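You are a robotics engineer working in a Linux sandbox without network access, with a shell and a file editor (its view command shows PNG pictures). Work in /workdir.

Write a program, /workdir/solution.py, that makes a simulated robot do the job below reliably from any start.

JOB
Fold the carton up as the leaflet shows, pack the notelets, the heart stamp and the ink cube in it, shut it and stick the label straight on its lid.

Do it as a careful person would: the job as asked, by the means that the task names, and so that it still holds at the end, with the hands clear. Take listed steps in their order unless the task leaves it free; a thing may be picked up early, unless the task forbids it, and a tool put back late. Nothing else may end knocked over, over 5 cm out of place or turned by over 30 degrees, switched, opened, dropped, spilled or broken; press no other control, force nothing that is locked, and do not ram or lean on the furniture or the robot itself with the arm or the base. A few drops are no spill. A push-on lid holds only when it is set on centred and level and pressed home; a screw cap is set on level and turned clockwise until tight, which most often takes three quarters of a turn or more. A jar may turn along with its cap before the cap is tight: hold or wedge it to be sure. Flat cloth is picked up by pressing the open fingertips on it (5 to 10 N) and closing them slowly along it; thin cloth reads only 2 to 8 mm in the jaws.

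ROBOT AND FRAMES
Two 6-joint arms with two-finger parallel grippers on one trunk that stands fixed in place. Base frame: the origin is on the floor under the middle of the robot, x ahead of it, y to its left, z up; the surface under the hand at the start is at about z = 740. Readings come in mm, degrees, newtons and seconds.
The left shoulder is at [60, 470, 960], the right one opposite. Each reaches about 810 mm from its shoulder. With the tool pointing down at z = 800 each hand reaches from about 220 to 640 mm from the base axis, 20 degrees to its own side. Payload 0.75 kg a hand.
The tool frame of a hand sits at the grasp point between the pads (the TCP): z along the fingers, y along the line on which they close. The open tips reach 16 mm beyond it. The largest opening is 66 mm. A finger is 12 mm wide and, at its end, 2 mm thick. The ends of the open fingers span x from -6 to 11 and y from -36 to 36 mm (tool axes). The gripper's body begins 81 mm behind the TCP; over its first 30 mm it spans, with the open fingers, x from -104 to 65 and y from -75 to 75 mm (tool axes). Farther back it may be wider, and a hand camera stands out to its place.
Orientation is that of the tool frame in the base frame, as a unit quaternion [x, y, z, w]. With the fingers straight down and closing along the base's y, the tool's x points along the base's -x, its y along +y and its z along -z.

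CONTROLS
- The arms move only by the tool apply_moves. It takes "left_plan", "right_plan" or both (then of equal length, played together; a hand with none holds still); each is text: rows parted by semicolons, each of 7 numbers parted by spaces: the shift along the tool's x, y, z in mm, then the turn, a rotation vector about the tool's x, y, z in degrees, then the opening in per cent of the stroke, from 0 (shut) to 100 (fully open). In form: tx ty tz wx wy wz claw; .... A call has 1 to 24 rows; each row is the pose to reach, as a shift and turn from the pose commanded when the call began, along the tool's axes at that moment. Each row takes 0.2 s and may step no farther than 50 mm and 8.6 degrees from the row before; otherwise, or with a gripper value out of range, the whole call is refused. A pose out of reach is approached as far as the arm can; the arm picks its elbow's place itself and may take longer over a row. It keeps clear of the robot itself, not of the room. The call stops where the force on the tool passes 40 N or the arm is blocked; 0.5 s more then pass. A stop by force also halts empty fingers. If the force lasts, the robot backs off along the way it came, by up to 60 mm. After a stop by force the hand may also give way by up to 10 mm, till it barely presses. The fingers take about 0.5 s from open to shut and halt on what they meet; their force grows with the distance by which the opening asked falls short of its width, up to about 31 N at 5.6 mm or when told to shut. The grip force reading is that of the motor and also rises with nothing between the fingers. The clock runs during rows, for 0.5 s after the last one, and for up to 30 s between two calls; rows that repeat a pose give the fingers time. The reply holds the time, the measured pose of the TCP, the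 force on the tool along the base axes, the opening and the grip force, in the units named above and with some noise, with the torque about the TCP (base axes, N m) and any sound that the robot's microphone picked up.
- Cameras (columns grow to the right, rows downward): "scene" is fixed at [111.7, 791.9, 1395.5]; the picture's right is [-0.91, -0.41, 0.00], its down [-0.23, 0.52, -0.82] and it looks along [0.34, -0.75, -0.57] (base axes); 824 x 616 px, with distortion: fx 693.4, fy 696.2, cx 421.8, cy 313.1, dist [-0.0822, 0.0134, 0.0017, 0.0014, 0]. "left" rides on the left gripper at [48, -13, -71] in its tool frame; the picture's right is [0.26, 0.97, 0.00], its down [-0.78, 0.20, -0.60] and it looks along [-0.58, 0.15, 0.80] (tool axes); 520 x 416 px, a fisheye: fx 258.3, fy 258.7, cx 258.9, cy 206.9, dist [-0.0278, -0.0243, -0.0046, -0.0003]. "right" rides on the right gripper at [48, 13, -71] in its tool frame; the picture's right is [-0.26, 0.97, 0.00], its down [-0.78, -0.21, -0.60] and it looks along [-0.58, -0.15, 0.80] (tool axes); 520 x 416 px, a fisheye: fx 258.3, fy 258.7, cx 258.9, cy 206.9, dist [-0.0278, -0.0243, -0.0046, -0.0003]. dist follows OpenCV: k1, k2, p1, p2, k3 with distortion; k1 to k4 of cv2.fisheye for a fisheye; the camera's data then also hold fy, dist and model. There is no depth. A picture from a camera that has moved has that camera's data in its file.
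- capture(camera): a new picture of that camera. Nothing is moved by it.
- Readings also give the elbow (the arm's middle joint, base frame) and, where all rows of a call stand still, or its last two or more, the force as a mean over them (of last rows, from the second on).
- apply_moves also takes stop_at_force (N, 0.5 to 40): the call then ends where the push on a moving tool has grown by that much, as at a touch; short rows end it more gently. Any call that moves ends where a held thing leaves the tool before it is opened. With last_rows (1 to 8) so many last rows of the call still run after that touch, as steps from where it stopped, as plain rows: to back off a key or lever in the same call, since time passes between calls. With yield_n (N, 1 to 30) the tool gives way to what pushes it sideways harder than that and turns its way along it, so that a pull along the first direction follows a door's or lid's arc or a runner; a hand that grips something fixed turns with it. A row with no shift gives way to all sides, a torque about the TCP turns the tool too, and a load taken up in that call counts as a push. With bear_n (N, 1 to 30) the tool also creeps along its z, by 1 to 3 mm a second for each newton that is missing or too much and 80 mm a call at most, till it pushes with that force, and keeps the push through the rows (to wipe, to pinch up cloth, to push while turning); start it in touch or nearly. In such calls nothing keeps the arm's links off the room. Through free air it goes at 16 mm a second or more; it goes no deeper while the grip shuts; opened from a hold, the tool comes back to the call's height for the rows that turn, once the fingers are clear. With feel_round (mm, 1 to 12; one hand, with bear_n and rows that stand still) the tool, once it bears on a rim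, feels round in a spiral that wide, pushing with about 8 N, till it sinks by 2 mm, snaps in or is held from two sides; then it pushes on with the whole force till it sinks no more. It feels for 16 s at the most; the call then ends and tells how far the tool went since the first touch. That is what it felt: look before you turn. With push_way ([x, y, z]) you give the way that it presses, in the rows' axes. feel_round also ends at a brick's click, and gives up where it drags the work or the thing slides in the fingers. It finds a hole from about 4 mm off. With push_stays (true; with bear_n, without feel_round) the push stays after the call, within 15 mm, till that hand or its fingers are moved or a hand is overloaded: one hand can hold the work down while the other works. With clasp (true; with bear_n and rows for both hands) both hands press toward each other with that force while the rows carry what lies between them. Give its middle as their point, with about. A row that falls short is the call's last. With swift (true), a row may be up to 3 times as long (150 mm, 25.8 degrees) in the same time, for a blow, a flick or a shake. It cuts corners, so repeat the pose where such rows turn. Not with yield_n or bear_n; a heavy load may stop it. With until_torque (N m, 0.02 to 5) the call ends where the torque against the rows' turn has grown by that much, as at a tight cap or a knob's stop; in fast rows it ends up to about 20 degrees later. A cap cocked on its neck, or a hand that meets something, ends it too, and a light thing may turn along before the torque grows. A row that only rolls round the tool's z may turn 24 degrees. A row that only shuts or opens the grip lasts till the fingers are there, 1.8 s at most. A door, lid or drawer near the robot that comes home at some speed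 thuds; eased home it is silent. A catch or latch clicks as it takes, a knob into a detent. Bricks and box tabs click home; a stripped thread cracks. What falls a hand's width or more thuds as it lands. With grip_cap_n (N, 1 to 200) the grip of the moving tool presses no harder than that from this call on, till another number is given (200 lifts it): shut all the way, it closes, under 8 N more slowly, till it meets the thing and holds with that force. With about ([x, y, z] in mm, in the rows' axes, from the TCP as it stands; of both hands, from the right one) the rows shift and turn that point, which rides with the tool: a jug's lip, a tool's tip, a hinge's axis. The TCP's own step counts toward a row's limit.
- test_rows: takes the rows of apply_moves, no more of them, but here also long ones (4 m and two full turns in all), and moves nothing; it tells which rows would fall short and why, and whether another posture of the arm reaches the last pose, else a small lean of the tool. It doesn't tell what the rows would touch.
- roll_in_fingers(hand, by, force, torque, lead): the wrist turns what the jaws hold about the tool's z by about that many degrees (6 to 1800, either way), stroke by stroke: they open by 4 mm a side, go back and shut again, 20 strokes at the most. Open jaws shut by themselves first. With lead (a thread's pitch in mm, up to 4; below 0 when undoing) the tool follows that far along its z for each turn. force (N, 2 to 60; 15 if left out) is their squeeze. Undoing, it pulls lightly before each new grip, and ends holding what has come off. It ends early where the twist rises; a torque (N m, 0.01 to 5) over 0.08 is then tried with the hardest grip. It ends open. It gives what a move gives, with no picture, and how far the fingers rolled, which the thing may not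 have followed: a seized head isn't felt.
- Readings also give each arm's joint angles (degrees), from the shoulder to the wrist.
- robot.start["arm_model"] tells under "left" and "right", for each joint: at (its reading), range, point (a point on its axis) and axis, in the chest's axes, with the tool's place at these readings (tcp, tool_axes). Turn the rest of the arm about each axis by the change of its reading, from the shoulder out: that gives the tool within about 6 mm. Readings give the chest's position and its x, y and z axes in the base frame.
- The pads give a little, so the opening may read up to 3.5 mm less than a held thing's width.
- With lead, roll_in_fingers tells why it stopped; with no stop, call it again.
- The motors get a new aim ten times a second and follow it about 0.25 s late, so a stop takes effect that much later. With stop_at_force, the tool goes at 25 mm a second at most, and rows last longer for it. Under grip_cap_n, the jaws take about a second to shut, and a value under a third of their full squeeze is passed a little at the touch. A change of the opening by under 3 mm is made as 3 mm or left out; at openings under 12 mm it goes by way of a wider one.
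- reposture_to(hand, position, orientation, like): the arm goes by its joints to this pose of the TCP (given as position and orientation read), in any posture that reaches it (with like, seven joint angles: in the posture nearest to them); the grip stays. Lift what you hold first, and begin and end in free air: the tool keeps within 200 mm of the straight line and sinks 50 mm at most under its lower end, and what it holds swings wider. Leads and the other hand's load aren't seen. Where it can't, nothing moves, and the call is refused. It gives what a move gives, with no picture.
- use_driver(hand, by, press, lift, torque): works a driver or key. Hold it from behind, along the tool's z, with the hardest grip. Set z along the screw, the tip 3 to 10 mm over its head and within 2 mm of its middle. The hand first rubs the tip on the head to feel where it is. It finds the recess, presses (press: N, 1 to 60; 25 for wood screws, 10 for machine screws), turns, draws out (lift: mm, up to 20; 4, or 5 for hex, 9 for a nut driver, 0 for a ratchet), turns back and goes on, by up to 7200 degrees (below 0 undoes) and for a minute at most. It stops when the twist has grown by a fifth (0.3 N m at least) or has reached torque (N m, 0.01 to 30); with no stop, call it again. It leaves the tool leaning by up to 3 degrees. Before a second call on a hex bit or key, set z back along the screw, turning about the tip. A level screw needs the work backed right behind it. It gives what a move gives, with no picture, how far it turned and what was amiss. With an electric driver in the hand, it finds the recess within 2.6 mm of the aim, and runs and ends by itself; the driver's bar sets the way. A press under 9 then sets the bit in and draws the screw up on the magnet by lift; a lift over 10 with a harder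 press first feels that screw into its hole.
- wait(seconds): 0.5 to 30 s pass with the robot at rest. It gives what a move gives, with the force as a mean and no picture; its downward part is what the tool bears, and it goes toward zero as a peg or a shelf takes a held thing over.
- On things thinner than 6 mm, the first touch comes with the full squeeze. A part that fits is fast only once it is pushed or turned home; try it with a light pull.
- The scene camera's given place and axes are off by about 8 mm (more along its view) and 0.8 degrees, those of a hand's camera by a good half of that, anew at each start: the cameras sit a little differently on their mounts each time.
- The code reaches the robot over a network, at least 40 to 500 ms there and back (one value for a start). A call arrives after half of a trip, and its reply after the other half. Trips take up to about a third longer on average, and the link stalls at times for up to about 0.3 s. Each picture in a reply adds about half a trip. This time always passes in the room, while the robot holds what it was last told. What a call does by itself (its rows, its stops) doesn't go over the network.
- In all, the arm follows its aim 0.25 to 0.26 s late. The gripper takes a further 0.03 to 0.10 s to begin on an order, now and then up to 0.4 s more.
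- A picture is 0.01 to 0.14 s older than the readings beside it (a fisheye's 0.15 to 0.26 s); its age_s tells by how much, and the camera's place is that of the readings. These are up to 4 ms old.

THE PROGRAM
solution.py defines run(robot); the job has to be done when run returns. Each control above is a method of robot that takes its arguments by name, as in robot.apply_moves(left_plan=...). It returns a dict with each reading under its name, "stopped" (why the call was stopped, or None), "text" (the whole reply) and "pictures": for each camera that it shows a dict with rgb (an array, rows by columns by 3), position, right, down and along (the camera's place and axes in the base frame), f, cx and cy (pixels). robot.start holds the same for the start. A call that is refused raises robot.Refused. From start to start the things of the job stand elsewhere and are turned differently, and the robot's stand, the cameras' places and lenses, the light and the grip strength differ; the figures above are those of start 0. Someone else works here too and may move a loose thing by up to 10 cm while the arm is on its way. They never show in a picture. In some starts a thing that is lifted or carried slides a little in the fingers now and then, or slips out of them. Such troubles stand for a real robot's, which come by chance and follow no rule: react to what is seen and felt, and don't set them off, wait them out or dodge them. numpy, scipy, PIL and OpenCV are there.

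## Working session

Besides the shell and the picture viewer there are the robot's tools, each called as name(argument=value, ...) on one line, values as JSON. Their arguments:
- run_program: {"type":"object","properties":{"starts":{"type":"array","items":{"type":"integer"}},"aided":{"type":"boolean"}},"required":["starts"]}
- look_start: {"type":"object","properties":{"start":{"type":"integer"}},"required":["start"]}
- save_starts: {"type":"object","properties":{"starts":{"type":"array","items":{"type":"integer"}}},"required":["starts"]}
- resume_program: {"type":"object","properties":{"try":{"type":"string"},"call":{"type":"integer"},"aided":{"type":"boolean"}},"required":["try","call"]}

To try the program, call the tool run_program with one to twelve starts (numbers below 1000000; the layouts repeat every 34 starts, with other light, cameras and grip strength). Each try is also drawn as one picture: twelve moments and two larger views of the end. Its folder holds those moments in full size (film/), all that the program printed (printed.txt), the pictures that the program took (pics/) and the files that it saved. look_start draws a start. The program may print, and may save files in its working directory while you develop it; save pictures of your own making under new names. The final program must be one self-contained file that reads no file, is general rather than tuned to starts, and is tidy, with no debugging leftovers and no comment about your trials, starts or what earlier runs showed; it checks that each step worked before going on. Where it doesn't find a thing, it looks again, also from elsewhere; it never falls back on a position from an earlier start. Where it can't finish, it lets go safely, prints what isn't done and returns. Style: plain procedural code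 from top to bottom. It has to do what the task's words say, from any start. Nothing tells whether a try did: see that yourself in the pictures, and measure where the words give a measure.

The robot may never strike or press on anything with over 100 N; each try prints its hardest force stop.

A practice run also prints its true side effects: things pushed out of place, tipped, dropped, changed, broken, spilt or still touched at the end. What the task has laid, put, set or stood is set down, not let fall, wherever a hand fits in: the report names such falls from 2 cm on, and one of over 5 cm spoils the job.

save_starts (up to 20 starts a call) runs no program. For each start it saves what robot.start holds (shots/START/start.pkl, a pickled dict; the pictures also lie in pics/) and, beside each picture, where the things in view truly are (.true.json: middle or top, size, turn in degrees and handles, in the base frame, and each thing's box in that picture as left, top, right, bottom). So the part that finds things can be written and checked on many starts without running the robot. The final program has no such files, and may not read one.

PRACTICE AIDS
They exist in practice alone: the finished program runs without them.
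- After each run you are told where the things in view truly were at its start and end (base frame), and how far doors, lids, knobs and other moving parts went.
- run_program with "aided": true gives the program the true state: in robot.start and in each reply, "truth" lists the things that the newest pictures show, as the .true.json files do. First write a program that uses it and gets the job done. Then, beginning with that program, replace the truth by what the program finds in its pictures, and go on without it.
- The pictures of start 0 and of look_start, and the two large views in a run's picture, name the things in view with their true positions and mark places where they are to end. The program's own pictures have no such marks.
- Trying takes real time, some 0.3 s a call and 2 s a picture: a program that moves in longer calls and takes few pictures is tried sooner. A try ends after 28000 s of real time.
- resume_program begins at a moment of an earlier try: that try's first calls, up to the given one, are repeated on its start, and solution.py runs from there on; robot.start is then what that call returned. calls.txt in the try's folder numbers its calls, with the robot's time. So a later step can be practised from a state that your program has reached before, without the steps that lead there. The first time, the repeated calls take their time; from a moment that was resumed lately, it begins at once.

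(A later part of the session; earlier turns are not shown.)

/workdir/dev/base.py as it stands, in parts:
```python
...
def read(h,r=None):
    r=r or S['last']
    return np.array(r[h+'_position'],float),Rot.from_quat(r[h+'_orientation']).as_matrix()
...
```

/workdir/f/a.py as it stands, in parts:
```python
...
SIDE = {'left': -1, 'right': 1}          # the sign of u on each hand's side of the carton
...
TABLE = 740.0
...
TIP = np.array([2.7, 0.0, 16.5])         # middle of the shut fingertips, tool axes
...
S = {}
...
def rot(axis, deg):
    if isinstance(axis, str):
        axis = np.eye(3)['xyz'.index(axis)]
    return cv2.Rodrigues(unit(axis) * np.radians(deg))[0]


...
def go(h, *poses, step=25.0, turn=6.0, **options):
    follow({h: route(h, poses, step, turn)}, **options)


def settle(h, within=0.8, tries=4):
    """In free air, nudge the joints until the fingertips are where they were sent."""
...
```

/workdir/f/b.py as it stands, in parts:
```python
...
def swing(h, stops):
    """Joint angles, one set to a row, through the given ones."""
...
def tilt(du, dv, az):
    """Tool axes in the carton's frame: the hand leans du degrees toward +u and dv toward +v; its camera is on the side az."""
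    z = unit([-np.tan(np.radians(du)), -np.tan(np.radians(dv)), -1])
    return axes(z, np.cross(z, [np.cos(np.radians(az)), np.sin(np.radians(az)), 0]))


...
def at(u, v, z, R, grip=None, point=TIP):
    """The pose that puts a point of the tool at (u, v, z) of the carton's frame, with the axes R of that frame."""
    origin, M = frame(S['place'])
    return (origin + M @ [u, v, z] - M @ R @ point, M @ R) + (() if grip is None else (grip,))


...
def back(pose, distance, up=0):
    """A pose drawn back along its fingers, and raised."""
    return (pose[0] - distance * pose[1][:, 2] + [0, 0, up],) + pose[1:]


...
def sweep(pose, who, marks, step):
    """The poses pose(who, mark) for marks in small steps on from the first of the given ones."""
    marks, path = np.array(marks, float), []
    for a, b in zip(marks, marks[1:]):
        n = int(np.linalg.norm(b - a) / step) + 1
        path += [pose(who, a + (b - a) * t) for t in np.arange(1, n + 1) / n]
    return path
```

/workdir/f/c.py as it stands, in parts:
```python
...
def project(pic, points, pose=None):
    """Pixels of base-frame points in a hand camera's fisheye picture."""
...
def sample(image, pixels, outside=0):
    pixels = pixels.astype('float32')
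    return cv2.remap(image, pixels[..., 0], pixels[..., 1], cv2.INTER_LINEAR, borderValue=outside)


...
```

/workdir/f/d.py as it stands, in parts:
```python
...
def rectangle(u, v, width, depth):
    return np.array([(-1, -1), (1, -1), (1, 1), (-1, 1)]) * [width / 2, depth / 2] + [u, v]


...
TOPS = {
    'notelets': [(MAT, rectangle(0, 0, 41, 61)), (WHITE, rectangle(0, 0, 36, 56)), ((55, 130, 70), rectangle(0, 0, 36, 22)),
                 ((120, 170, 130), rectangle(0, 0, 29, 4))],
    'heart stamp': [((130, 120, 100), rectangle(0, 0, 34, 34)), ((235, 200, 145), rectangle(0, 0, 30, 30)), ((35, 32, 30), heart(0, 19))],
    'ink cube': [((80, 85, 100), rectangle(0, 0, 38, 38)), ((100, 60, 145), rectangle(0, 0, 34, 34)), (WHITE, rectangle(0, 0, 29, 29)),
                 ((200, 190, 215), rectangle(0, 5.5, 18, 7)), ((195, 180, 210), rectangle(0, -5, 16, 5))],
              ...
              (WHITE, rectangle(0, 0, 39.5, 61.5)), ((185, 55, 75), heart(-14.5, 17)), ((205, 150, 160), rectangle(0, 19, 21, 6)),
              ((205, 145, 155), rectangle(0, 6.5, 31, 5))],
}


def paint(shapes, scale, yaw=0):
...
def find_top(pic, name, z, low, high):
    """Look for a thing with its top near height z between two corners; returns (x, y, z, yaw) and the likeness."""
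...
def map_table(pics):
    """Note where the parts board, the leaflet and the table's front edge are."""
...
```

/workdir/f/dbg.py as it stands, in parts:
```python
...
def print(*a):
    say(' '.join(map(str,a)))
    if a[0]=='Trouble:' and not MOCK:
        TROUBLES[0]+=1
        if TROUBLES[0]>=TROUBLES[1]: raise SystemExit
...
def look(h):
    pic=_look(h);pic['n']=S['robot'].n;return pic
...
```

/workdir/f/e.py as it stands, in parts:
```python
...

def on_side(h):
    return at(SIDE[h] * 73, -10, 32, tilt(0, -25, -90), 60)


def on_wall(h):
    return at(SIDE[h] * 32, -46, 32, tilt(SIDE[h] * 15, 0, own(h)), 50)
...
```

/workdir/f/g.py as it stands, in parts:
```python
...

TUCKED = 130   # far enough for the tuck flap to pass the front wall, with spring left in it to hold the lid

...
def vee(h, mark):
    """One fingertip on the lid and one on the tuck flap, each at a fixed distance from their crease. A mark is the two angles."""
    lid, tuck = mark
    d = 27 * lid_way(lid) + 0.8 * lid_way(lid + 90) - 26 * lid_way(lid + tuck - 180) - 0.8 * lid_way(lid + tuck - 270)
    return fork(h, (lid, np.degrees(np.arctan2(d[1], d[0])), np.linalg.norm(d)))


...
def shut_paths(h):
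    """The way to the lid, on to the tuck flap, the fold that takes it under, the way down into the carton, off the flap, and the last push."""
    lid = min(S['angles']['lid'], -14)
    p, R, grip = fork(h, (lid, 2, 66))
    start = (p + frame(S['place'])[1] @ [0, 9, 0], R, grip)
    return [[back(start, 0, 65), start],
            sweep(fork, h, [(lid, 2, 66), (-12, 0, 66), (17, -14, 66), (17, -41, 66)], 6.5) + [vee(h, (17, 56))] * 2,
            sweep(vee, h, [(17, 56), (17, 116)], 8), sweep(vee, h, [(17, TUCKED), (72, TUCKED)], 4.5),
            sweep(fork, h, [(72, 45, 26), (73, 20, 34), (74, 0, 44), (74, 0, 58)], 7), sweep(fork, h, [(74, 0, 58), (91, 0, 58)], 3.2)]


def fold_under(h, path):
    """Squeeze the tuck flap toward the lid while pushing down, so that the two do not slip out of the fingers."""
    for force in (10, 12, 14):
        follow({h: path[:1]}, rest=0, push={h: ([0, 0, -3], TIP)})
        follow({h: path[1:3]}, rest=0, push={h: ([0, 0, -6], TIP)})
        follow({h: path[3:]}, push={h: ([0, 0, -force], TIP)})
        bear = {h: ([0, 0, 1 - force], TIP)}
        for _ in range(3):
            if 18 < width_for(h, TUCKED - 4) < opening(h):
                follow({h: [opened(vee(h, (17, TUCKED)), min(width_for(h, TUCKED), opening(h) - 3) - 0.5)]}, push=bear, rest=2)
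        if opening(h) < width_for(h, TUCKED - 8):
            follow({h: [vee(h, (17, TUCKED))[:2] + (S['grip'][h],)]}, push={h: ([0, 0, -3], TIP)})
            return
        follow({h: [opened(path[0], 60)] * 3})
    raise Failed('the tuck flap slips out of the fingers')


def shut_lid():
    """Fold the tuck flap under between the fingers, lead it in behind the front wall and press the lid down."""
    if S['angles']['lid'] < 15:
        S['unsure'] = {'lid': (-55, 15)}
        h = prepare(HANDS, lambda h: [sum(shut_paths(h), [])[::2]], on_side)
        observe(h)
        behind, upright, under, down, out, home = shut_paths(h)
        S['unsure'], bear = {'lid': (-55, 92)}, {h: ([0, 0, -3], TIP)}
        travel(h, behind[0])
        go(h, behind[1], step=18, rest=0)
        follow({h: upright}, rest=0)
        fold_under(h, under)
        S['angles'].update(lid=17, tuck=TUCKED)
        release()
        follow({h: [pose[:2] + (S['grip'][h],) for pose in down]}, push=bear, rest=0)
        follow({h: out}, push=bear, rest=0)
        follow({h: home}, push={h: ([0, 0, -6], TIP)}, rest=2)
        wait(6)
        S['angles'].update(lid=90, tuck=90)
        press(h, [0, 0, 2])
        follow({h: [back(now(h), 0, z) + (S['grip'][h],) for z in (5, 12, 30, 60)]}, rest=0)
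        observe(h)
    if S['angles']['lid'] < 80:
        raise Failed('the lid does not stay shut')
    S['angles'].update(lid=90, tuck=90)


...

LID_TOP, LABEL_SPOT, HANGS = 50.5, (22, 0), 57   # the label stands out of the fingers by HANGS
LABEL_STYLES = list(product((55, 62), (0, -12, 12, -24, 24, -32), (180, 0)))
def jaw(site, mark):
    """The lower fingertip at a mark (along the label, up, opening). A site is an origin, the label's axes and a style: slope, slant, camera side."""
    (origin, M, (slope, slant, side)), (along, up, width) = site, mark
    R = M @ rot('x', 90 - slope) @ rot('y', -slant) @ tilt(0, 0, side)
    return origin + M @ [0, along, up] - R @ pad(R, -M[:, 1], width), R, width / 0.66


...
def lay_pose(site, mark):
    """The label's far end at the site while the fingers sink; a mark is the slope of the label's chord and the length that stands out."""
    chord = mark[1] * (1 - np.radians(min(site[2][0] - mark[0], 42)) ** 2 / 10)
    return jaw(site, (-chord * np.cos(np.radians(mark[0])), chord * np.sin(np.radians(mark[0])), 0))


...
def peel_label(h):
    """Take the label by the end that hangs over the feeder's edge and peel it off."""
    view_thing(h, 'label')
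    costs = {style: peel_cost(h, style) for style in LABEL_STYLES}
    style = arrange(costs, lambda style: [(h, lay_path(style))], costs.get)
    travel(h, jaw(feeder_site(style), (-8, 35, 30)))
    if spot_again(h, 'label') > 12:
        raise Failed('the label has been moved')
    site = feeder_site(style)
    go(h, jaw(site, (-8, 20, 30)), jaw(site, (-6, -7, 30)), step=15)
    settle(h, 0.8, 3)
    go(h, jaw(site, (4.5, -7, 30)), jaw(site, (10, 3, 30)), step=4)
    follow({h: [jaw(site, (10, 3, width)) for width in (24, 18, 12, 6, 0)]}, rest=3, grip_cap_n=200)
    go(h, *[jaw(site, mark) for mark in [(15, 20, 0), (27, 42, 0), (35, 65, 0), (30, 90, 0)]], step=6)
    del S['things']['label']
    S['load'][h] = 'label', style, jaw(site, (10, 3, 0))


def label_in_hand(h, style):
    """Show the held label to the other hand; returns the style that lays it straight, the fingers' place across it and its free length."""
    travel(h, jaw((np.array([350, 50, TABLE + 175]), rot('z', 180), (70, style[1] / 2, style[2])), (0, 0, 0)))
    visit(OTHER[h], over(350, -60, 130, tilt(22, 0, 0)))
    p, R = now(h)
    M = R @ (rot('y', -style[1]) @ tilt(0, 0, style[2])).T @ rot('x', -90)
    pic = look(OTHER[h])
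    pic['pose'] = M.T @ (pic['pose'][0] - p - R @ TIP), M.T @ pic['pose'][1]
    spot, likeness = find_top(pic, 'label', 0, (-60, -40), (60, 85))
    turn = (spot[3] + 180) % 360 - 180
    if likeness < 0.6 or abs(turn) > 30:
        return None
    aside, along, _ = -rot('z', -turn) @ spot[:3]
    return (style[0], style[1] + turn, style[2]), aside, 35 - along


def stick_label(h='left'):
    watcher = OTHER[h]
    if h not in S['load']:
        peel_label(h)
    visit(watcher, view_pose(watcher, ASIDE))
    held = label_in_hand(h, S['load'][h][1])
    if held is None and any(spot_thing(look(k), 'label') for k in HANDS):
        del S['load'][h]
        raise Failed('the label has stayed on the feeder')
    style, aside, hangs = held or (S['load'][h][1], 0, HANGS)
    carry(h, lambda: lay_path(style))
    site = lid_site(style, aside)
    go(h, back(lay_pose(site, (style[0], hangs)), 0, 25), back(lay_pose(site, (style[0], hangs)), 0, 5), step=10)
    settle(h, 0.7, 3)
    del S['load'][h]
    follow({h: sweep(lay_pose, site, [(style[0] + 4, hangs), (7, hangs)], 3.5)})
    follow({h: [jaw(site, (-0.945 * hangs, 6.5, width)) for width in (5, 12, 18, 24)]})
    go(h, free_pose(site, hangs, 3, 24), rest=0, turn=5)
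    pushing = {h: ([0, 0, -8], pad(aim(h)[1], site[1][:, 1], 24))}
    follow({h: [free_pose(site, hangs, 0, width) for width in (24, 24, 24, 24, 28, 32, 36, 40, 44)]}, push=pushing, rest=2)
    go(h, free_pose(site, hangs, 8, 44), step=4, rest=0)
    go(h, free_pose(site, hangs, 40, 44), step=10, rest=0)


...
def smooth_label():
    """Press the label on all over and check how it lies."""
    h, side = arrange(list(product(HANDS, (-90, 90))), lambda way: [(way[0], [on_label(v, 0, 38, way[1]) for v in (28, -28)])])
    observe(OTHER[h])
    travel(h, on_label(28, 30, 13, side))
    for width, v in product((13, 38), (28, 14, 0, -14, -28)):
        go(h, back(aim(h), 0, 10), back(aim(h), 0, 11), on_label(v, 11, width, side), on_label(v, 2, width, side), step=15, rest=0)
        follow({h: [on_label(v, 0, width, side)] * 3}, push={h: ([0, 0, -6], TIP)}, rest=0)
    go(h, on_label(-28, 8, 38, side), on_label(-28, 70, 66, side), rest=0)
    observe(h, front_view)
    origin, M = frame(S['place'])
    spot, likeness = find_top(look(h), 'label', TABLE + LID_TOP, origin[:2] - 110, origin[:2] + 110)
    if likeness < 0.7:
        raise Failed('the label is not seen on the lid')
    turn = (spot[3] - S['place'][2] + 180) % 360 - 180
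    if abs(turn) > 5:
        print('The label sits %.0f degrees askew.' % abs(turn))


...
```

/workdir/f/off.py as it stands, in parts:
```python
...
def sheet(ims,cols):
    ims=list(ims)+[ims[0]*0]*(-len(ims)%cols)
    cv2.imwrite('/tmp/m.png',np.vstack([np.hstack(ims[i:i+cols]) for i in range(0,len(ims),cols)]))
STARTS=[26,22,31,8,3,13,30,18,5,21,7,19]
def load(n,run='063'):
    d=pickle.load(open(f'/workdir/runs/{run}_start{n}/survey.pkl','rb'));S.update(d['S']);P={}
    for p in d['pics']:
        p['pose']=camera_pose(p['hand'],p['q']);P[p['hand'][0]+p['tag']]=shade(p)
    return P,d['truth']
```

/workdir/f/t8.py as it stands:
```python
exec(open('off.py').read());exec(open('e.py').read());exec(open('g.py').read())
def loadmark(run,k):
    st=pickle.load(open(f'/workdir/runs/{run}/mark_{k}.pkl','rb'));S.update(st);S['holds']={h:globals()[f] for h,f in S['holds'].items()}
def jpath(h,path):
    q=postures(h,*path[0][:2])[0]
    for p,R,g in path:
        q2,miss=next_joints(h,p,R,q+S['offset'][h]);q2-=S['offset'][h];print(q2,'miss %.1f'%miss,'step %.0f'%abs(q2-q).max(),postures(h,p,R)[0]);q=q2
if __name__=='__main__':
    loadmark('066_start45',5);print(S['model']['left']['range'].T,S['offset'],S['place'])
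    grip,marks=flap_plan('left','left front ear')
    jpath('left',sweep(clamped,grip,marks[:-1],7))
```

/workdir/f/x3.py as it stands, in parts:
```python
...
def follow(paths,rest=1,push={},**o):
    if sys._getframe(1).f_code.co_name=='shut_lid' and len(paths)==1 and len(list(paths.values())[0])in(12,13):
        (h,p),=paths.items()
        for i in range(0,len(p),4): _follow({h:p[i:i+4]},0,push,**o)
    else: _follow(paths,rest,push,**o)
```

```bash
cd /workdir/f; python3 - <<'E'
s=open('e.py').read()
s=s.replace('''def on_side(h):
    return at(SIDE[h] * 73, -10, 32, tilt(0, -25, -90), 60)
''','''def on_side(h):
    """The fingers astride a side wall; once the carton is packed they lean away from where the tuck flap will swing."""
    v, z, lean = (-12, 35, -33) if len(S['packed']) == 3 else (-10, 32, -25)
    return at(SIDE[h] * 73, v, z, tilt(0, lean, -90), 60)
''')
open('e.py','w').write(s)
s=open('d.py').read()
s=s.replace('''rectangle(0, 6.5, 31, 5))],
}
''','''rectangle(0, 6.5, 31, 5))],
}
TOPS['peeled label'] = TOPS['label'][1:]
''')
open('d.py','w').write(s)
s=open('g.py').read()
s=s.replace('''    for force in (10, 12, 14):
        follow({h: path[:1]}, rest=0, push={h: ([0, 0, -3], TIP)})
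        follow({h: path[1:3]}, rest=0, push={h: ([0, 0, -6], TIP)})
        follow({h: path[3:]}, push={h: ([0, 0, -force], TIP)})
        bear = {h: ([0, 0, 1 - force], TIP)}
''','''    for force in (3, 6, 9):
        bear = {h: ([0, 0, -force], TIP)}
        follow({h: path}, push=bear)
''')
s=s.replace('''            follow({h: [vee(h, (17, TUCKED))[:2] + (S['grip'][h],)]}, push={h: ([0, 0, -3], TIP)})
''','''            follow({h: [vee(h, (17, TUCKED))[:2] + (S['grip'][h],)]}, push={h: ([0, 0, -2], TIP)})
''')
s=s.replace("sweep(vee, h, [(17, 56), (17, 116)], 8)","sweep(vee, h, [(17, 56), (17, 110)], 7)")
s=s.replace("(17, ","(RAISED, ").replace("S['angles'].update(lid=17,","S['angles'].update(lid=RAISED,")
s=s.replace("TUCKED = 130 ","RAISED = 15    # the lid's angle while its tuck flap is folded under\nTUCKED = 128 ")
s=s.replace("find_top(pic, 'label', 0, (-60, -40), (60, 85))","find_top(pic, 'peeled label', 0, (-55, -30), (55, 80))")
s=s.replace("find_top(look(h), 'label', TABLE + LID_TOP","find_top(look(h), 'peeled label', TABLE + LID_TOP")
s=s.replace("for width in (24, 18, 12, 6, 0)]}, rest=3, grip_cap_n=200)","for width in (26, 22, 18, 14, 10, 5, 0)]}, rest=3, grip_cap_n=200)")
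s=s.replace('''    go(h, back(lay_pose(site, (style[0], hangs)), 0, 25), back(lay_pose(site, (style[0], hangs)), 0, 5), step=10)
    settle(h, 0.7, 3)
    del S['load'][h]
''','''    first = lay_pose(site, (style[0], hangs))
    go(h, back(first, 0, 28), back(first, 0, 13), step=8)
    settle(h, 1.2, 2)
    del S['load'][h]
    go(h, back(first, 0, 4), step=3, rest=0)
''')
open('g.py','w').write(s)
E
grep -n "RAISED" g.py; cat off.py; cat > t16.py <<'E'
exec(open("t8.py").read().rsplit("if __name__",1)[0])
from PIL import Image
for n,f,lo,hi in [(804,'864_right',(-55,-30),(55,80)),(852,'913_left',None,None)]:
    d=pickle.load(open(f'/workdir/runs/074_start65/top_{n}_lab.pkl','rb'));pic=d['pic'];pic['rgb']=np.array(Image.open(f'/workdir/runs/074_start65/pics/{f}.png').convert('RGB'))
    a=d['args'];print(d['r'],find_top(pic,'peeled label',a[1],lo or a[2],hi or a[3]))
E
python3 t16.py
```

```text
451:RAISED = 15    # the lid's angle while its tuck flap is folded under
487:            sweep(fork, h, [(lid, 2, 66), (-12, 0, 66), (RAISED, -14, 66), (RAISED, -41, 66)], 6.5) + [vee(h, (RAISED, 56))] * 2,
488:            sweep(vee, h, [(RAISED, 56), (RAISED, 110)], 7), sweep(vee, h, [(RAISED, TUCKED), (72, TUCKED)], 4.5),
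499:                follow({h: [opened(vee(h, (RAISED, TUCKED)), min(width_for(h, TUCKED), opening(h) - 3) - 0.5)]}, push=bear, rest=2)
501:            follow({h: [vee(h, (RAISED, TUCKED))[:2] + (S['grip'][h],)]}, push={h: ([0, 0, -2], TIP)})
519:        S['angles'].update(lid=RAISED, tuck=TUCKED)
import pickle,glob,time,sys
exec(''.join(open('/workdir/f/'+f).read() for f in ('a.py','b.py','c.py','d.py')))
np.set_printoptions(precision=1,suppress=True,linewidth=220)
def draw(pic,place,angles,k=2):
    im=cv2.resize(pic['rgb'][...,::-1],None,fx=k,fy=k,interpolation=cv2.INTER_CUBIC)
    i,P,px,n,off,st=find_edges(pic,place,angles,3,np.ones(len(NAMES),bool))
    for p,o,s in zip(px,off,st): cv2.circle(im,tuple(int(round(v)) for v in (p+.5)*k-.5),1,(0,255,0) if s>.5 and abs(o)<2 else (255,0,0),-1)
    return im
def sheet(ims,cols):
    ims=list(ims)+[ims[0]*0]*(-len(ims)%cols)
    cv2.imwrite('/tmp/m.png',np.vstack([np.hstack(ims[i:i+cols]) for i in range(0,len(ims),cols)]))
STARTS=[26,22,31,8,3,13,30,18,5,21,7,19]
def load(n,run='063'):
    d=pickle.load(open(f'/workdir/runs/{run}_start{n}/survey.pkl','rb'));S.update(d['S']);P={}
    for p in d['pics']:
        p['pose']=camera_pose(p['hand'],p['q']);P[p['hand'][0]+p['tag']]=shade(p)
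    return P,d['truth']
(array([ -2.7,  51.8,   0. , 181.2]), np.float64(0.3365312943576342)) (array([ 2.4, 24.9,  0. ,  0.1]), np.float64(0.6696871549979625))
(array([370.9,  29.6, 790.5, 284.1]), np.float64(0.768377862060503)) (array([370.8,  29.6, 790.5, 283.7]), np.float64(0.8078908409712942))
```

```bash
cd /workdir/f; sed -i "s/(70, style\[1\] \/ 2, style\[2\])/(60, style[1] \/ 2, style[2])/; s/if likeness < 0.6 or abs(turn) > 30:/if likeness < 0.52 or abs(turn) > 30:/" g.py; ./b "HIGH=140;TROUBLES[1]=2;QUIET=True;STOP=21;RESUME=('066_start65',19)"
```

```text
(no output)
```

resume_program(try="066_start65", call=735, aided=true)

```text
start 65: the program ran to its end; ended at 1432 s after 69 calls; force stops 0; side effects: none; picture: runs/075_start65/film.png
truly, at the start (base frame, mm): carton middle [363.0, 65.0, 741.0], turned -106.0 degrees; notelets middle [319.0, -191.0, 756.0], turned -67.0 degrees; carton inside top [367.0, 64.0, 742.0], turned -106.0 degrees; heart stamp middle [408.0, -171.0, 758.0], turned -78.0 degrees; ink cube middle [479.0, -131.0, 757.0], turned -65.0 degrees; label middle [402.0, 399.0, 815.0], turned -60.0 degrees; gift box parts board middle [400.0, -164.0, 744.0], turned -71.0 degrees; carton left outer wall middle [390.0, 163.0, 741.0], turned to -0.0 degrees (shut 90.0, open 0.0); carton left wall top middle [397.0, 189.0, 741.0], turned to -0.0 degrees (shut 90.0, open 0.0); carton left inner wall middle [405.0, 215.0, 741.0], turned to -0.0 degrees (shut 90.0, open 0.0); carton left front ear middle [321.0, 173.0, 741.0], turned to -0.0 degrees (shut 90.0, open 0.0); carton right inner wall middle [322.0, -84.0, 741.0], turned to -0.0 degrees (shut 90.0, open 0.0); carton left back ear middle [455.0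, 136.0, 741.0], turned to 0.0 degrees (shut 90.0, open 0.0); carton right wall top middle [329.0, -58.0, 741.0], turned to -0.0 degrees (shut 90.0, open 0.0); carton front wall middle [295.0, 84.0, 741.0], turned to -0.0 degrees (shut 90.0, open 0.0); carton right back ear middle [405.0, -43.0, 741.0], turned to 0.0 degrees (shut 90.0, open 0.0)
truly, at the end (base frame, mm): label middle [366.0, 39.0, 790.0], turned -77.0 degrees; carton lid middle [364.0, 57.0, 789.0], turned to 91.3 degrees (shut 90.0, open 0.0); carton front wall middle [319.0, 47.0, 766.0], turned to 89.2 degrees (shut 90.0, open 0.0); carton right wall top middle [381.0, -15.0, 791.0], turned to 87.5 degrees (shut 90.0, open 0.0); carton right lid wing middle [379.0, -9.0, 771.0], turned to 88.8 degrees (shut 90.0, open 0.0); carton right inner wall middle [380.0, -12.0, 767.0], turned to 91.7 degrees (shut 90.0, open 0.0); carton right outer wall middle [381.0, -17.0, 766.0], turned to 89.5 degrees (shut 90.0, open 0.0); carton left wall top middle [348.0, 129.0, 791.0], turned to 84.0 degrees (shut 90.0, open 0.0); carton back wall middle [409.0, 67.0, 766.0], turned to 91.3 degrees (shut 90.0, open 0.0); carton left lid wing middle [349.0, 123.0, 771.0], turned to 88.8 degrees (shut 90.0, open 0.0); carton left inner wall middle [348.0, 126.0, 767.0], turned to 95.2 degrees (shut 90.0, open 0.0); carton left outer wall middle [347.0, 131.0, 766.0], turned to 89.5 degrees (shut 90.0, open 0.0); gift box parts board middle [400.0, -164.0, 743.0], turned -71.0 degrees; gift box leaflet middle [697.0, 33.0, 873.0], turned -95.0 degrees; label feeder middle [443.0, 423.0, 777.0], turned -60.0 degrees
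truly, parts that move: carton left outer wall turns from 90 (shut) to 0 (open) degrees: -0 at the start, -0 to 90 on the way, 89.5 at the end; carton left wall top turns from 90 (shut) to 0 (open) degrees: -0 at the start, -0 to 85.1 on the way, 84 at the end; carton left inner wall turns from 90 (shut) to 0 (open) degrees: -0 at the start, -0 to 95.6 on the way, 95.2 at the end; carton left front ear turns from 90 (shut) to 0 (open) degrees: -0 at the start, -0 to 89.5 on the way, 89.4 at the end; carton right inner wall turns from 90 (shut) to 0 (open) degrees: -0 at the start, -0 to 92.2 on the way, 91.7 at the end; carton left back ear turns from 90 (shut) to 0 (open) degrees: 0 at the start, 0 to 89.4 on the way, 89.4 at the end; carton right wall top turns from 90 (shut) to 0 (open) degrees: -0 at the start, -0 to 88.6 on the way, 87.5 at the end; carton front wall turns from 90 (shut) to 0 (open) degrees: -0 at the start, -0 to 89.7 on the way, 89.2 at the end
#19 shut_lid call 735 t 0
   drag [340.  28. -72.] -> [356.  40. -80.] l:side cost 3
#20 stick_label call 776 t 1374
   spot label 0.89 e[ 1.6 -1.6  0.2]
   spot label 0.82 e[ 0.4 -1.3  0.2]
   in hand (55, 0, 180) ((55, np.float64(0.056931574768015025), 180), np.float64(-4.679294427066338), np.float64(61.51178182724301)) 0.70
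end call 804 t 1432
```

```bash
cd /workdir/f; ./lg 075_start65 738 860 | grep -v "visit, travel" | sed -E 's/ r ?7[0-9]\.[0-9]* .* g[12][0-9] f[^a-z]*/ /'| cut -c1-150
```

```text
 739 r q0.81 341 28 -72 e 0.1 0. -0.1 li -43/-41
 740 drag, touch, go l-74.7 -13.3 41.4 e-1.7 -1.3 -1.6 w39.5 g0 f-0. -2. 2. li=94 li=-41
 741 drag, touch, go l-75.8 -13. 32.4 e-2.8 -1. -2.6 w39.5 g0 f-1. 4. 3. li=94 li=-41
 742 drag, touch, go l-76.1 -12.2 31. e-3.1 -0.2 -4. w5.7 g20 f-1. 4. 1. li=96 li=-41
 743 drag, touch, press l-76.1 -12.3 31. e-0. -0.1 -0. w5.7 g21 f-0. -1. -0. li=96 li=-41
 744 arrange, drag, drag l-84.8 15.1 30.8 e-1. -1.2 -0.2 w5.7 g21 f 2. -7. -3. li=96 li=-41
 745 drag, release, press l-76.9 -13.6 30.9 e0. 0.1 0.1 w5.7 g20 f 0. 1. -3. li=96 li=-41
 746 drag, drag, release l-111.5 -38.1 70. e 0.1 -0.3 1.1 w36.9 g0 f 2. -8. -4. li=95 li=-41
 749 l q0.82 353 45 -79 e-1.2 0.2 -0.5 li -41/nan
 750 prepare, touch, travel r 72.2 -25.5 108.3 e-0.6 0.1 2.1 w39.9 g0 f 0. -1. 3. li=-41 tu=63
 752 l q0.83 353 45 -79 e-1.1 0.7 -0.6 li -41/-41
 753 prepare, touch, go r 71.3 -11.6 47.3 e-1.7 0.4 4.3 w39.9 g0 f-3. -7. 3. li=-41 li=95
 754 prepare, touch, go r 71. -11. 39.2 e-2. 1. 4.2 w39.9 g0 f-2. -6. 3. li=-41 li=95
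 755 prepare, touch, go li=-41 li=95
 756 prepare, touch, press li=-41 li=95
 758 l q0.82 354 49 -80 e-1.1 -0.5 -0.1 li -40/-41
 759 shut_lid, travel tu=63 li=-41
 760 shut_lid, go l-14.6 79.3 91.5 e 0.4 -2.3 -0.4 w65.7 g0 f-0. 0. 3. li=-41 tu=63
 761 shut_lid l-17.6 17. 129.2 e-2.6 2.4 -0.7 w47.9 g0 f-12. 7. 1. tu=63 li=13
 762 shut_lid, fold_under l-17.2 12.7 113.5 e-2.2 -3.2 -4.6 w31.5 g1 f 8. -8. 1. tu=114 li=22
 width for 124: 27.8 now 31.5
 width for 128: 26.1 now 31.5
 763 shut_lid, fold_under l-15.7 14.3 111.2 e-0.7 -4.2 -3.9 w25.8 g1 f 6. -8. 1. tu=128 li=21
 width for 124: 27.8 now 25.8
 width for 124: 27.8 now 25.8
 width for 120: 29.5 now 25.8
 764 shut_lid, fold_under l-15.7 14.3 111.3 e-0.7 -4.2 -3.8 w25.8 g1 f 3. -4. -0. tu=128 li=21
 765 shut_lid, release, press l-15.6 14.4 111.5 e-0.6 -4.2 -3.6 w25.8 g0 f 4. -3. -2. tu=127 li=21
 766 shut_lid, release l-15.8 14.8 112. e-0.8 -3.8 -3.1 w25.8 g1 f 3. -3. -1. r111.2 -33.4 78.3 e0.3 1.4 1.6 w35.7 g0 f 4. 9. -4. tu=126 li=21
 768 shut_lid l-16.6 -23.6 60.1 e-1.6 -1.5 -3.1 w26.2 g2 f 0. -1. 3. tu=120 li=74 li=95
 769 shut_lid l-18.3 -40.8 66. e-3.3 2.1 -3.7 w58.1 g0 f 5. -6. -3. tu=101 li=76 li=95
 770 shut_lid l-21.1 -45.9 49.8 e-6.1 -0.4 -1.6 w57.8 g0 f-2. 5. 13. tu=88 li=91 li=95
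 771 shut_lid, wait l-20.6 -45.6 49.8 e-5.6 -0.1 -1.6 w57.8 g0 f-2. 4. 14. tu=88 li=92 li=95
 772 shut_lid, press l-20.5 -45.6 50. e 0.1 -0. 0.2 w57.8 g0 f-1. 1. -2. tu=88 li=92 li=95
 773 shut_lid l-20.6 -44.9 111.1 e-0.1 0.7 1.1 w57.8 g0 f 0. -1. -5. li=92 tu=88 li=95
 776 l q0.84 348 54 -80 e-0.8 0.8 -1.1 li 90/nan
#20 stick_label call 776 t 1374
 777 peel_label, view_thing, travel li=92 tu=88
 top label 403.6 397.4 815.5 300.2 0.89 779 true {centre: 402.0, 399.0, 815.0, yaw: -60.0, tilt: 0}
 spot label 0.89 e 1.6 -1.6 0.2
 780 stick_label, peel_label, travel l-315.5 86.8 122.4 e 1.4 -0.2 3.4 w30.0 g0 f 6. -3. -2. li=92 tu=88
 top label 402.4 397.7 815.5 299.9 0.82 782 true {centre: 402.0, 399.0, 815.0, yaw: -60.0, tilt: 0}
 spot label 0.82 e 0.4 -1.3 0.2
 783 stick_label, peel_label, go l-317. 87.6 77. e 1.4 -0.2 0.1 w30.0 g0 f 0. -2. 4. li=92 tu=88
 784 stick_label, peel_label, settle l-318.8 88. 76.8 e-0.5 0.2 -0. w30.0 g0 f-1. -1. 3. li=92 tu=88
 785 stick_label, peel_label, go l-321.8 103.5 89.2 e1.9 0.7 2.4 w30.0 g1 f-1. 1. -5. li=92 tu=88
 786 stick_label, peel_label l-324.3 98.1 85.5 e-4.7 6.9 7.3 w0.4 g32 f-2. 4. 18. li=92 tu=88
 787 stick_label, peel_label, go li=92 tu=88
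 789 label_in_hand, label_in_hand, travel li=92 tu=88 li=95
 top peeled label 4.7 26.5 0. 0.1 0.70 792 true 
 in hand (55, 0, 180) ((55, np.float64(0.056931574768015025), 180), np.float64(-4.679294427066338), np.float64(61.51178182724301)) 0.70
 794 stick_label, carry, travel l 22.2 1.4 137. e 0. -0.8 -0.2 w0.4 g33 f-3. 9. -0. li=92 tu=88
 796 r q0.79 349 54 -79 e 0.1 -0. -0.2 rfe 82/89
 797 stick_label, go l 16.7 -0.2 113.1 e-0.7 0.1 -0.8 w0.4 g33 f-1. -1. 3. li=92 tu=88
 798 stick_label, go l 16.7 -0.4 103.3 e-0.6 -0.1 -1.5 w0.4 g33 f-1. -1. 3. li=92 tu=88
 799 stick_label l 15.6 -20.7 61.5 e-1.7 2.1 3.9 w0.4 g32 f-2. 6. 10. li=92 tu=88
 800 stick_label l 17.8 -13.6 61.7 e 0.5 -0.3 -2.2 w24.3 g0 f 1. -7. -4. li=91 tu=89
 801 stick_label, go l15.8 -8.1 54.7 e-1.6 1.9 -0.5 w24.3 g0 f-7. 8. -0. li=91 tu=89
 802 stick_label l 16.2 -14.4 52.8 e-1.1 5.5 -0.8 w44.1 g1 f 7. -10. 6. li=91 tu=88
 803 stick_label, go l 15.9 -19.1 55.7 e-1.4 0.8 -5.9 w43.7 g0 f 1. -1. -5. li=91 tu=88
 804 stick_label, go l 16. -18.9 90. e-1.4 1. -3.5 w43.7 g0 f 1. -1. -4. li=91 tu=88
end call 804 t 1432
```

```bash
cd /workdir; ls; ls runs/074_start65/film | head -20; ls dev; python3 - <<'E'
import json,glob
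f=sorted(glob.glob('shots/0/pics/*scene*.true.json')+glob.glob('shots/0/*scene*.true.json'));print(f)
d=json.load(open(f[0]))
for t in (d if isinstance(d,list) else d.get('things',d)): 
    if 'goal' in str(t) or 'label' in str(t): print(t)
E
```

```text
dev
f
pics
runs
shots
solution.py
start0
00_1292s.png
01_1292s.png
02_1363s.png
03_1363s.png
04_1363s.png
05_1363s.png
06_1435s.png
07_1435s.png
08_1435s.png
09_1435s.png
10_1497s.png
11_1497s.png
b
base.py
cal1.py
cal2.py
cal3.py
cam.py
dbg.py
e1.py
e10.py
e11.py
e12.py
e13.py
e14.py
e15.py
e16.py
e17.py
e18.py
e19.py
e2.py
e20.py
e21.py
e22.py
e23.py
e24.py
e25.py
e26.py
e27.py
e28.py
e29.py
e3.py
e30.py
e31.py
e4.py
e5.py
e6.py
e7.py
e8.py
e9.py
fing.py
geo.py
geo1.py
geo2.py
kin.py
lib.py
log
mock.py
mont.py
ov.py
pairs.py
plat.py
prim.py
prim2.py
prim3.py
prim4.py
safe.py
t1.py
t2.py
t3.py
top.py
trk.py
truth.pkl
view.py
['shots/0/pics/000_scene.true.json']
{'name': 'label', 'centre': [405.0, 385.0, 815.0], 'size': [48.0, 70.0, 0.0], 'yaw': -53.0, 'tilt': 0, 'foot_top_z': [815.0, 816.0], 'box': [288, 488, 362, 538]}
```

```bash
cd /workdir; ls pics | head; ls runs/074_start65 | grep -v "trk_\|top_\|mark_"; python3 - <<'E'
import cv2,numpy as np
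a=cv2.imread('runs/074_start65/film/11_1497s.png');print(a.shape)
b=cv2.imread('start0/pics/000_scene.png')
cv2.imwrite('/tmp/m.png',np.hstack([cv2.resize(b[40:420,0:380],None,fx=2,fy=2,interpolation=cv2.INTER_CUBIC),cv2.resize(cv2.imread('runs/074_start65/film.png')[730:920,230:480],(1000,760),interpolation=cv2.INTER_CUBIC)]))
E
```

```text
calls.txt
film
film.png
log.txt
pics
printed.txt
solution.py
(400, 640, 3)
```

View /tmp/m.png

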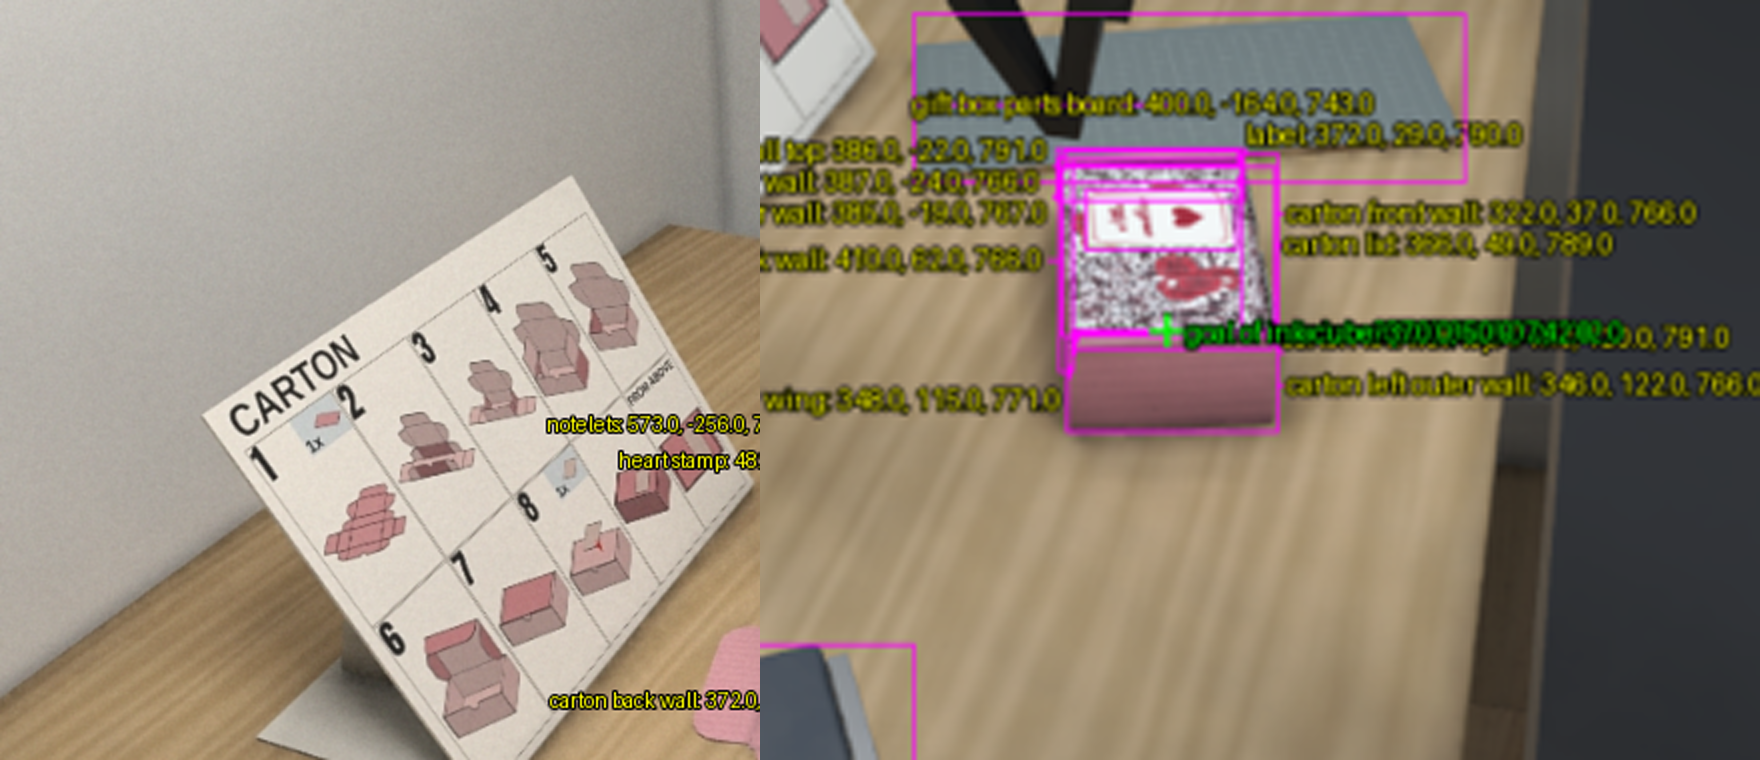

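```bash
cd /workdir/f; cat > t17.py <<'E'
exec(open('off.py').read())
ims=[]
for n in STARTS:
    P,T=load(n);T={t['name']:t for t in T} if isinstance(T,list) else T
    map_table(list(P.values()))
    c,R,half=S['things']['leaflet']
    foot=c-R@[0,150,-27]
    x,y=np.meshgrid(np.arange(20,230,.7),np.arange(150,0,-.7))
    G=foot+np.dstack([x,y,0*x])@R.T
    best=None
    for k,p in P.items():
        px=project(p,G);m=px[len(px)//2,px.shape[1]*3//4]
        area=abs(np.cross(px[100,230]-px[100,200],px[130,200]-px[100,200]))*(1-sample(p['hidden'],px,1)[40:170,170:280].mean())**4
        if best is None or area>best[0]: best=area,sample(p['rgb'],px)
    im=best[1][...,::-1].copy();cv2.putText(im,str(n),(5,20),0,.7,(255,0,0),2);ims.append(im)
sheet(ims,4)
E
python3 t17.py 2>&1 | tail -3
```

```text
/workdir/f/t17.py:13: DeprecationWarning: Arrays of 2-dimensional vectors are deprecated. Use arrays of 3-dimensional vectors instead. (deprecated in NumPy 2.0)
  area=abs(np.cross(px[100,230]-px[100,200],px[130,200]-px[100,200]))*(1-sample(p['hidden'],px,1)[40:170,170:280].mean())**4
```

View /tmp/m.png

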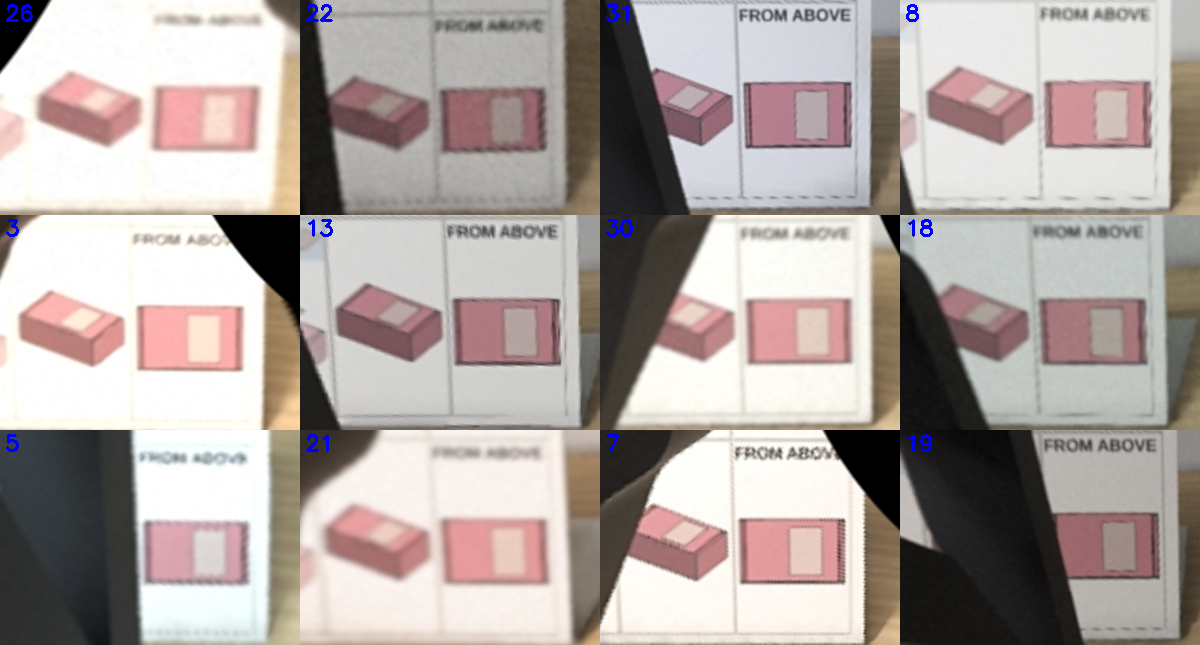

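```bash
cd /workdir/f; python3 - <<'E'
s=open('g.py').read()
s=s.replace("50.5, (22, 0), 57","50.5, (20, 0), 58")
s=s.replace("follow({h: [jaw(site, (10, 3, width)) for width in (26, 22, 18, 14, 10, 5, 0)]}, rest=3, grip_cap_n=200)","follow({h: sweep(jaw, site, [(10, 3, 30), (14, 8, 0)], 4.5)}, rest=3, grip_cap_n=200)")
s=s.replace("for mark in [(15, 20, 0), (27, 42, 0)","for mark in [(17, 20, 0), (27, 42, 0)")
s=s.replace('''    aside, along, _ = -rot('z', -turn) @ spot[:3]
    return (style[0], style[1] + turn, style[2]), aside, 35 - along
''','''    aside, along, _ = -rot('z', -turn) @ spot[:3]
    if abs(turn) < 2 and np.hypot(aside, 35 - along - HANGS) < 7:
        return style, 0, HANGS
    return (style[0], style[1] + turn, style[2]), aside, 35 - along
''')
open('g.py','w').write(s)
E
./allmock 11 13 22 26; ./b "HIGH=100;TROUBLES[1]=3;QUIET=True"
```

```text
11 drags 1  19 calls 11 #0 the left hand does not reach [448. 190. 895.] [ 29.  73.   8.  24. 141. 194.] The hands could not be taken clear: the left hand does not reach [442. 187. 906.] [ 29.  74.   2.  29. 142. 194.]
13 drags 1  22 calls 12 #0 the left hand does not reach [434. 170. 874.] [ 31.  73.  11.  24. 136. 195.] #0 the left hand does not reach [ 398.  199. 1011.] [ 26.  99. -93.  38. 133. 363.] #0 the left hand does not reach [427. 186. 948.] [ 18. 100. -59.  72. 130. 295.] The hands could not be taken clear: the left hand does not reach [430. 190. 950.] [ 18.  99. -59.  72. 131. 295.]
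22 drags 1  30 calls 15 #0 the left hand does not reach [356.  68. 794.] [ 45.  70.  32.  23. 116. 196.] #0 the left hand does not reach [414.   6. 799.] [ 37.  63.  49.  51.  79. 247.] The hands could not be taken clear: the left hand does not reach [352.  82. 815.] [ 46.  72.  23.  20. 123. 550.]
26 drags 1  22 calls 12 #0 the left hand does not reach [451. 183. 855.] [ 29.  65.  33.  19. 126. 186.] #0 the left hand does not reach [399. 246. 903.] [ 13. 111. -74.  78. 136. 302.] The hands could not be taken clear: the left hand does not reach [396. 247. 908.] [ 13.  26.  96.  44.  86. 217.]
```

```bash
cd /workdir/f; ./allmock 11 13 22 26
```

```text
11 drags 7  1135 calls 668 #20 T0/45/-11 #21 T-8/-34/29
13 drags 8  1147 calls 678 
22 drags 14  1286 calls 775 #20 T-8/1/111
26 drags 5  1100 calls 630 #17 T0/19/-3 #18 T0/21/-3
```

```bash
cd /workdir/f; tail -12 /tmp/mock_11.txt; cat fake.py; cat ../dev/mock.py | head -70
```

```text
   slid (15, 90, 0) [0. 0. 0.] 0.00
#17 pack_cube t 916 cpu 1 cost 0 []
   slid (0, 90, 0) [ 0.  0. -0.] 0.00
#18 pack_cube t 953 cpu 1 cost 0 []
#19 shut_lid t 1011 cpu 1 cost 1 []
   drag [380.   8. -70.] -> [332. 152. -70.] l:lid cost 5
   in hand (55, -32, 180) ((55, -32, 180), 0, 57) 0.00
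   TRAVEL left spare 0 first 45 last -11
#20 stick_label t 1079 cpu 1 cost 0 []
   TRAVEL left spare -8 first -34 last 29
#21 smooth_label t 1119 cpu 0 cost 5 []
start 11 time 1135 calls 668
def survey():
    n=int(sys.argv[1]);T=pickle.load(open('/workdir/dev/truth.pkl','rb'))[n];f='/workdir/runs/063_start%d/survey.pkl'%n
    for h in HANDS: travel(h,view_pose(h,ASIDE))
    c=T['carton'];S['place']=np.r_[c['centre'][:2],c['yaw']]
    if os.path.exists(f):
        d=pickle.load(open(f,'rb'));keep=S['offset'],S['mount'];S['offset'],S['mount']=d['S']['offset'],d['S']['mount'];pics=[]
        for p in d['pics'][:8]: p['pose']=camera_pose(p['hand'],p['q']);pics.append(shade(p))
        S['offset'],S['mount']=keep;map_table(pics)
    else:
        P=np.array([T[k]['centre'][:2] for k in('notelets','heart stamp','ink cube')]);d=P[2]-P[0]
        S['things']['board']=box((*P.mean(0),720),np.degrees(np.arctan2(d[1],d[0]))+90,(140,300,52))
        x=carton_points()[:,0].max()+25;S['table edge']=min(c['centre'][0]-85,250)
        S['things']['leaflet']=box(np.r_[x,0,TABLE]+rot('z',-90)@rot('x',54)@[0,150,-27],-90,(430,360,60),54)
    S['angles']={k:np.float64(v) for k,v in S['angles'].items()}
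    for k in SIZE: S['things'][k]=box(T[k]['centre'],T[k]['yaw'],SIZE[k])
    l=T['label'];S['things']['feeder']=box(np.r_[l['centre'][:2],TABLE+37.5]+rot('z',l['yaw'])@[0,48,0],l['yaw'],FEEDER)
    print('   views',len(take_views(LOW_VIEWS,np.clip(S['place'][0],320,400),np.clip(S['place'][1],-80,80))))
def look(h): wait(.5);S['robot'].capture(camera=h);return {}
def spot_again(h,name): look(h);return 0
def still_held(h,name): pass
def opening(h):
    f=sys._getframe(1)
    return {'pinch':56,'touch':5,'take':SIZE.get(f.f_locals.get('name'),[0])[0]}.get(f.f_code.co_name,S['reply'][h+'_width'])
_latch=latch
def latch(h): _latch(h);S['clicked']=True
"""kinematic stand-in for the robot: catches code errors and reach problems"""
import sys,pickle,json,glob,os,importlib.util,numpy as np
from scipy.spatial.transform import Rotation as Rot
class Refused(Exception): pass
class Mock:
    Refused=Refused
    def __init__(s,n,mod):
        s.start=pickle.load(open(f'/workdir/shots/{n}/start.pkl','rb'));s.mod=mod
        T={}
        for f in glob.glob(f'/workdir/shots/{n}/pics/*.true.json'):
            j=json.load(open(f));j=j['things'] if isinstance(j,dict) and 'things' in j else j
            for t in j: T[t['name']]=t
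        s.truth=list(T.values());s.start['truth']=s.truth
        s.state={k:v for k,v in s.start.items() if k not in('pictures','arm_model')};s.t=0;s.calls=0;s.margin={}
    def reply(s):
        s.calls+=1
        return dict(s.state,stopped=None,text='',truth=s.truth,time=s.t)
    def apply_moves(s,**kw):
        n=0
        for h in('left','right'):
            if h+'_plan' not in kw: continue
            rows=np.array([[float(v) for v in r.split()] for r in kw[h+'_plan'].split(';')]);n=len(rows)
            assert 1<=n<=24
            p0=np.array(s.state[h+'_position']);R0=Rot.from_quat(s.state[h+'_orientation']);pp,RR=p0,R0
            q=np.array(s.state[h+'_joint angles'])[s.mod.JOINTS]
            for r in rows:
                p=p0+R0.apply(r[:3]);R=R0*Rot.from_rotvec(r[3:6],degrees=True)
                if np.linalg.norm(p-pp)>50.01 or np.degrees((RR.inv()*R).magnitude())>8.6: raise Refused('step')
                assert 0<=r[6]<=100
                pp,RR=p,R;q,miss=s.mod.inverse(h,p,R.as_matrix(),q)
            s.state[h+'_position']=list(p);s.state[h+'_orientation']=list(R.as_quat());s.state[h+'_width']=r[6]*.66
            s.state[h+'_joint angles']=list(np.insert(q,2,0))
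        s.t+=n*.2+.8
        return s.reply()
    def reposture_to(s,**kw): return s.reply()
    def wait(s,seconds): s.t+=seconds;return s.reply()
    def capture(s,camera):
        pic=dict(s.start['pictures'][camera])
        if camera!='scene':
            c,Rc=s.mod.S['given mount'][camera];p=np.array(s.state[camera+'_position']);R=Rot.from_quat(s.state[camera+'_orientation']).as_matrix()
            pic['position']=list(p+R@c);pic['right'],pic['down'],pic['along']=[list(v) for v in (R@Rc).T]
        s.t+=.4;s.calls+=1
        return dict(pictures={camera:pic},truth=s.truth)
if __name__=='__main__':
    os.makedirs('/tmp/mock',exist_ok=True);os.chdir('/tmp/mock')
    for n in sys.argv[1:]:
        spec=importlib.util.spec_from_file_location('sol','/workdir/solution.py');mod=importlib.util.module_from_spec(spec);spec.loader.exec_module(mod)
        mod.MOCK=True;mod.strain=lambda *a:0;mod.STICK=mod.STICK*0;mod.SAG=mod.SAG*0
        m=Mock(n,mod);mod.run(m);print('start',n,'time %.0f calls %d'%(m.t,m.calls))
```

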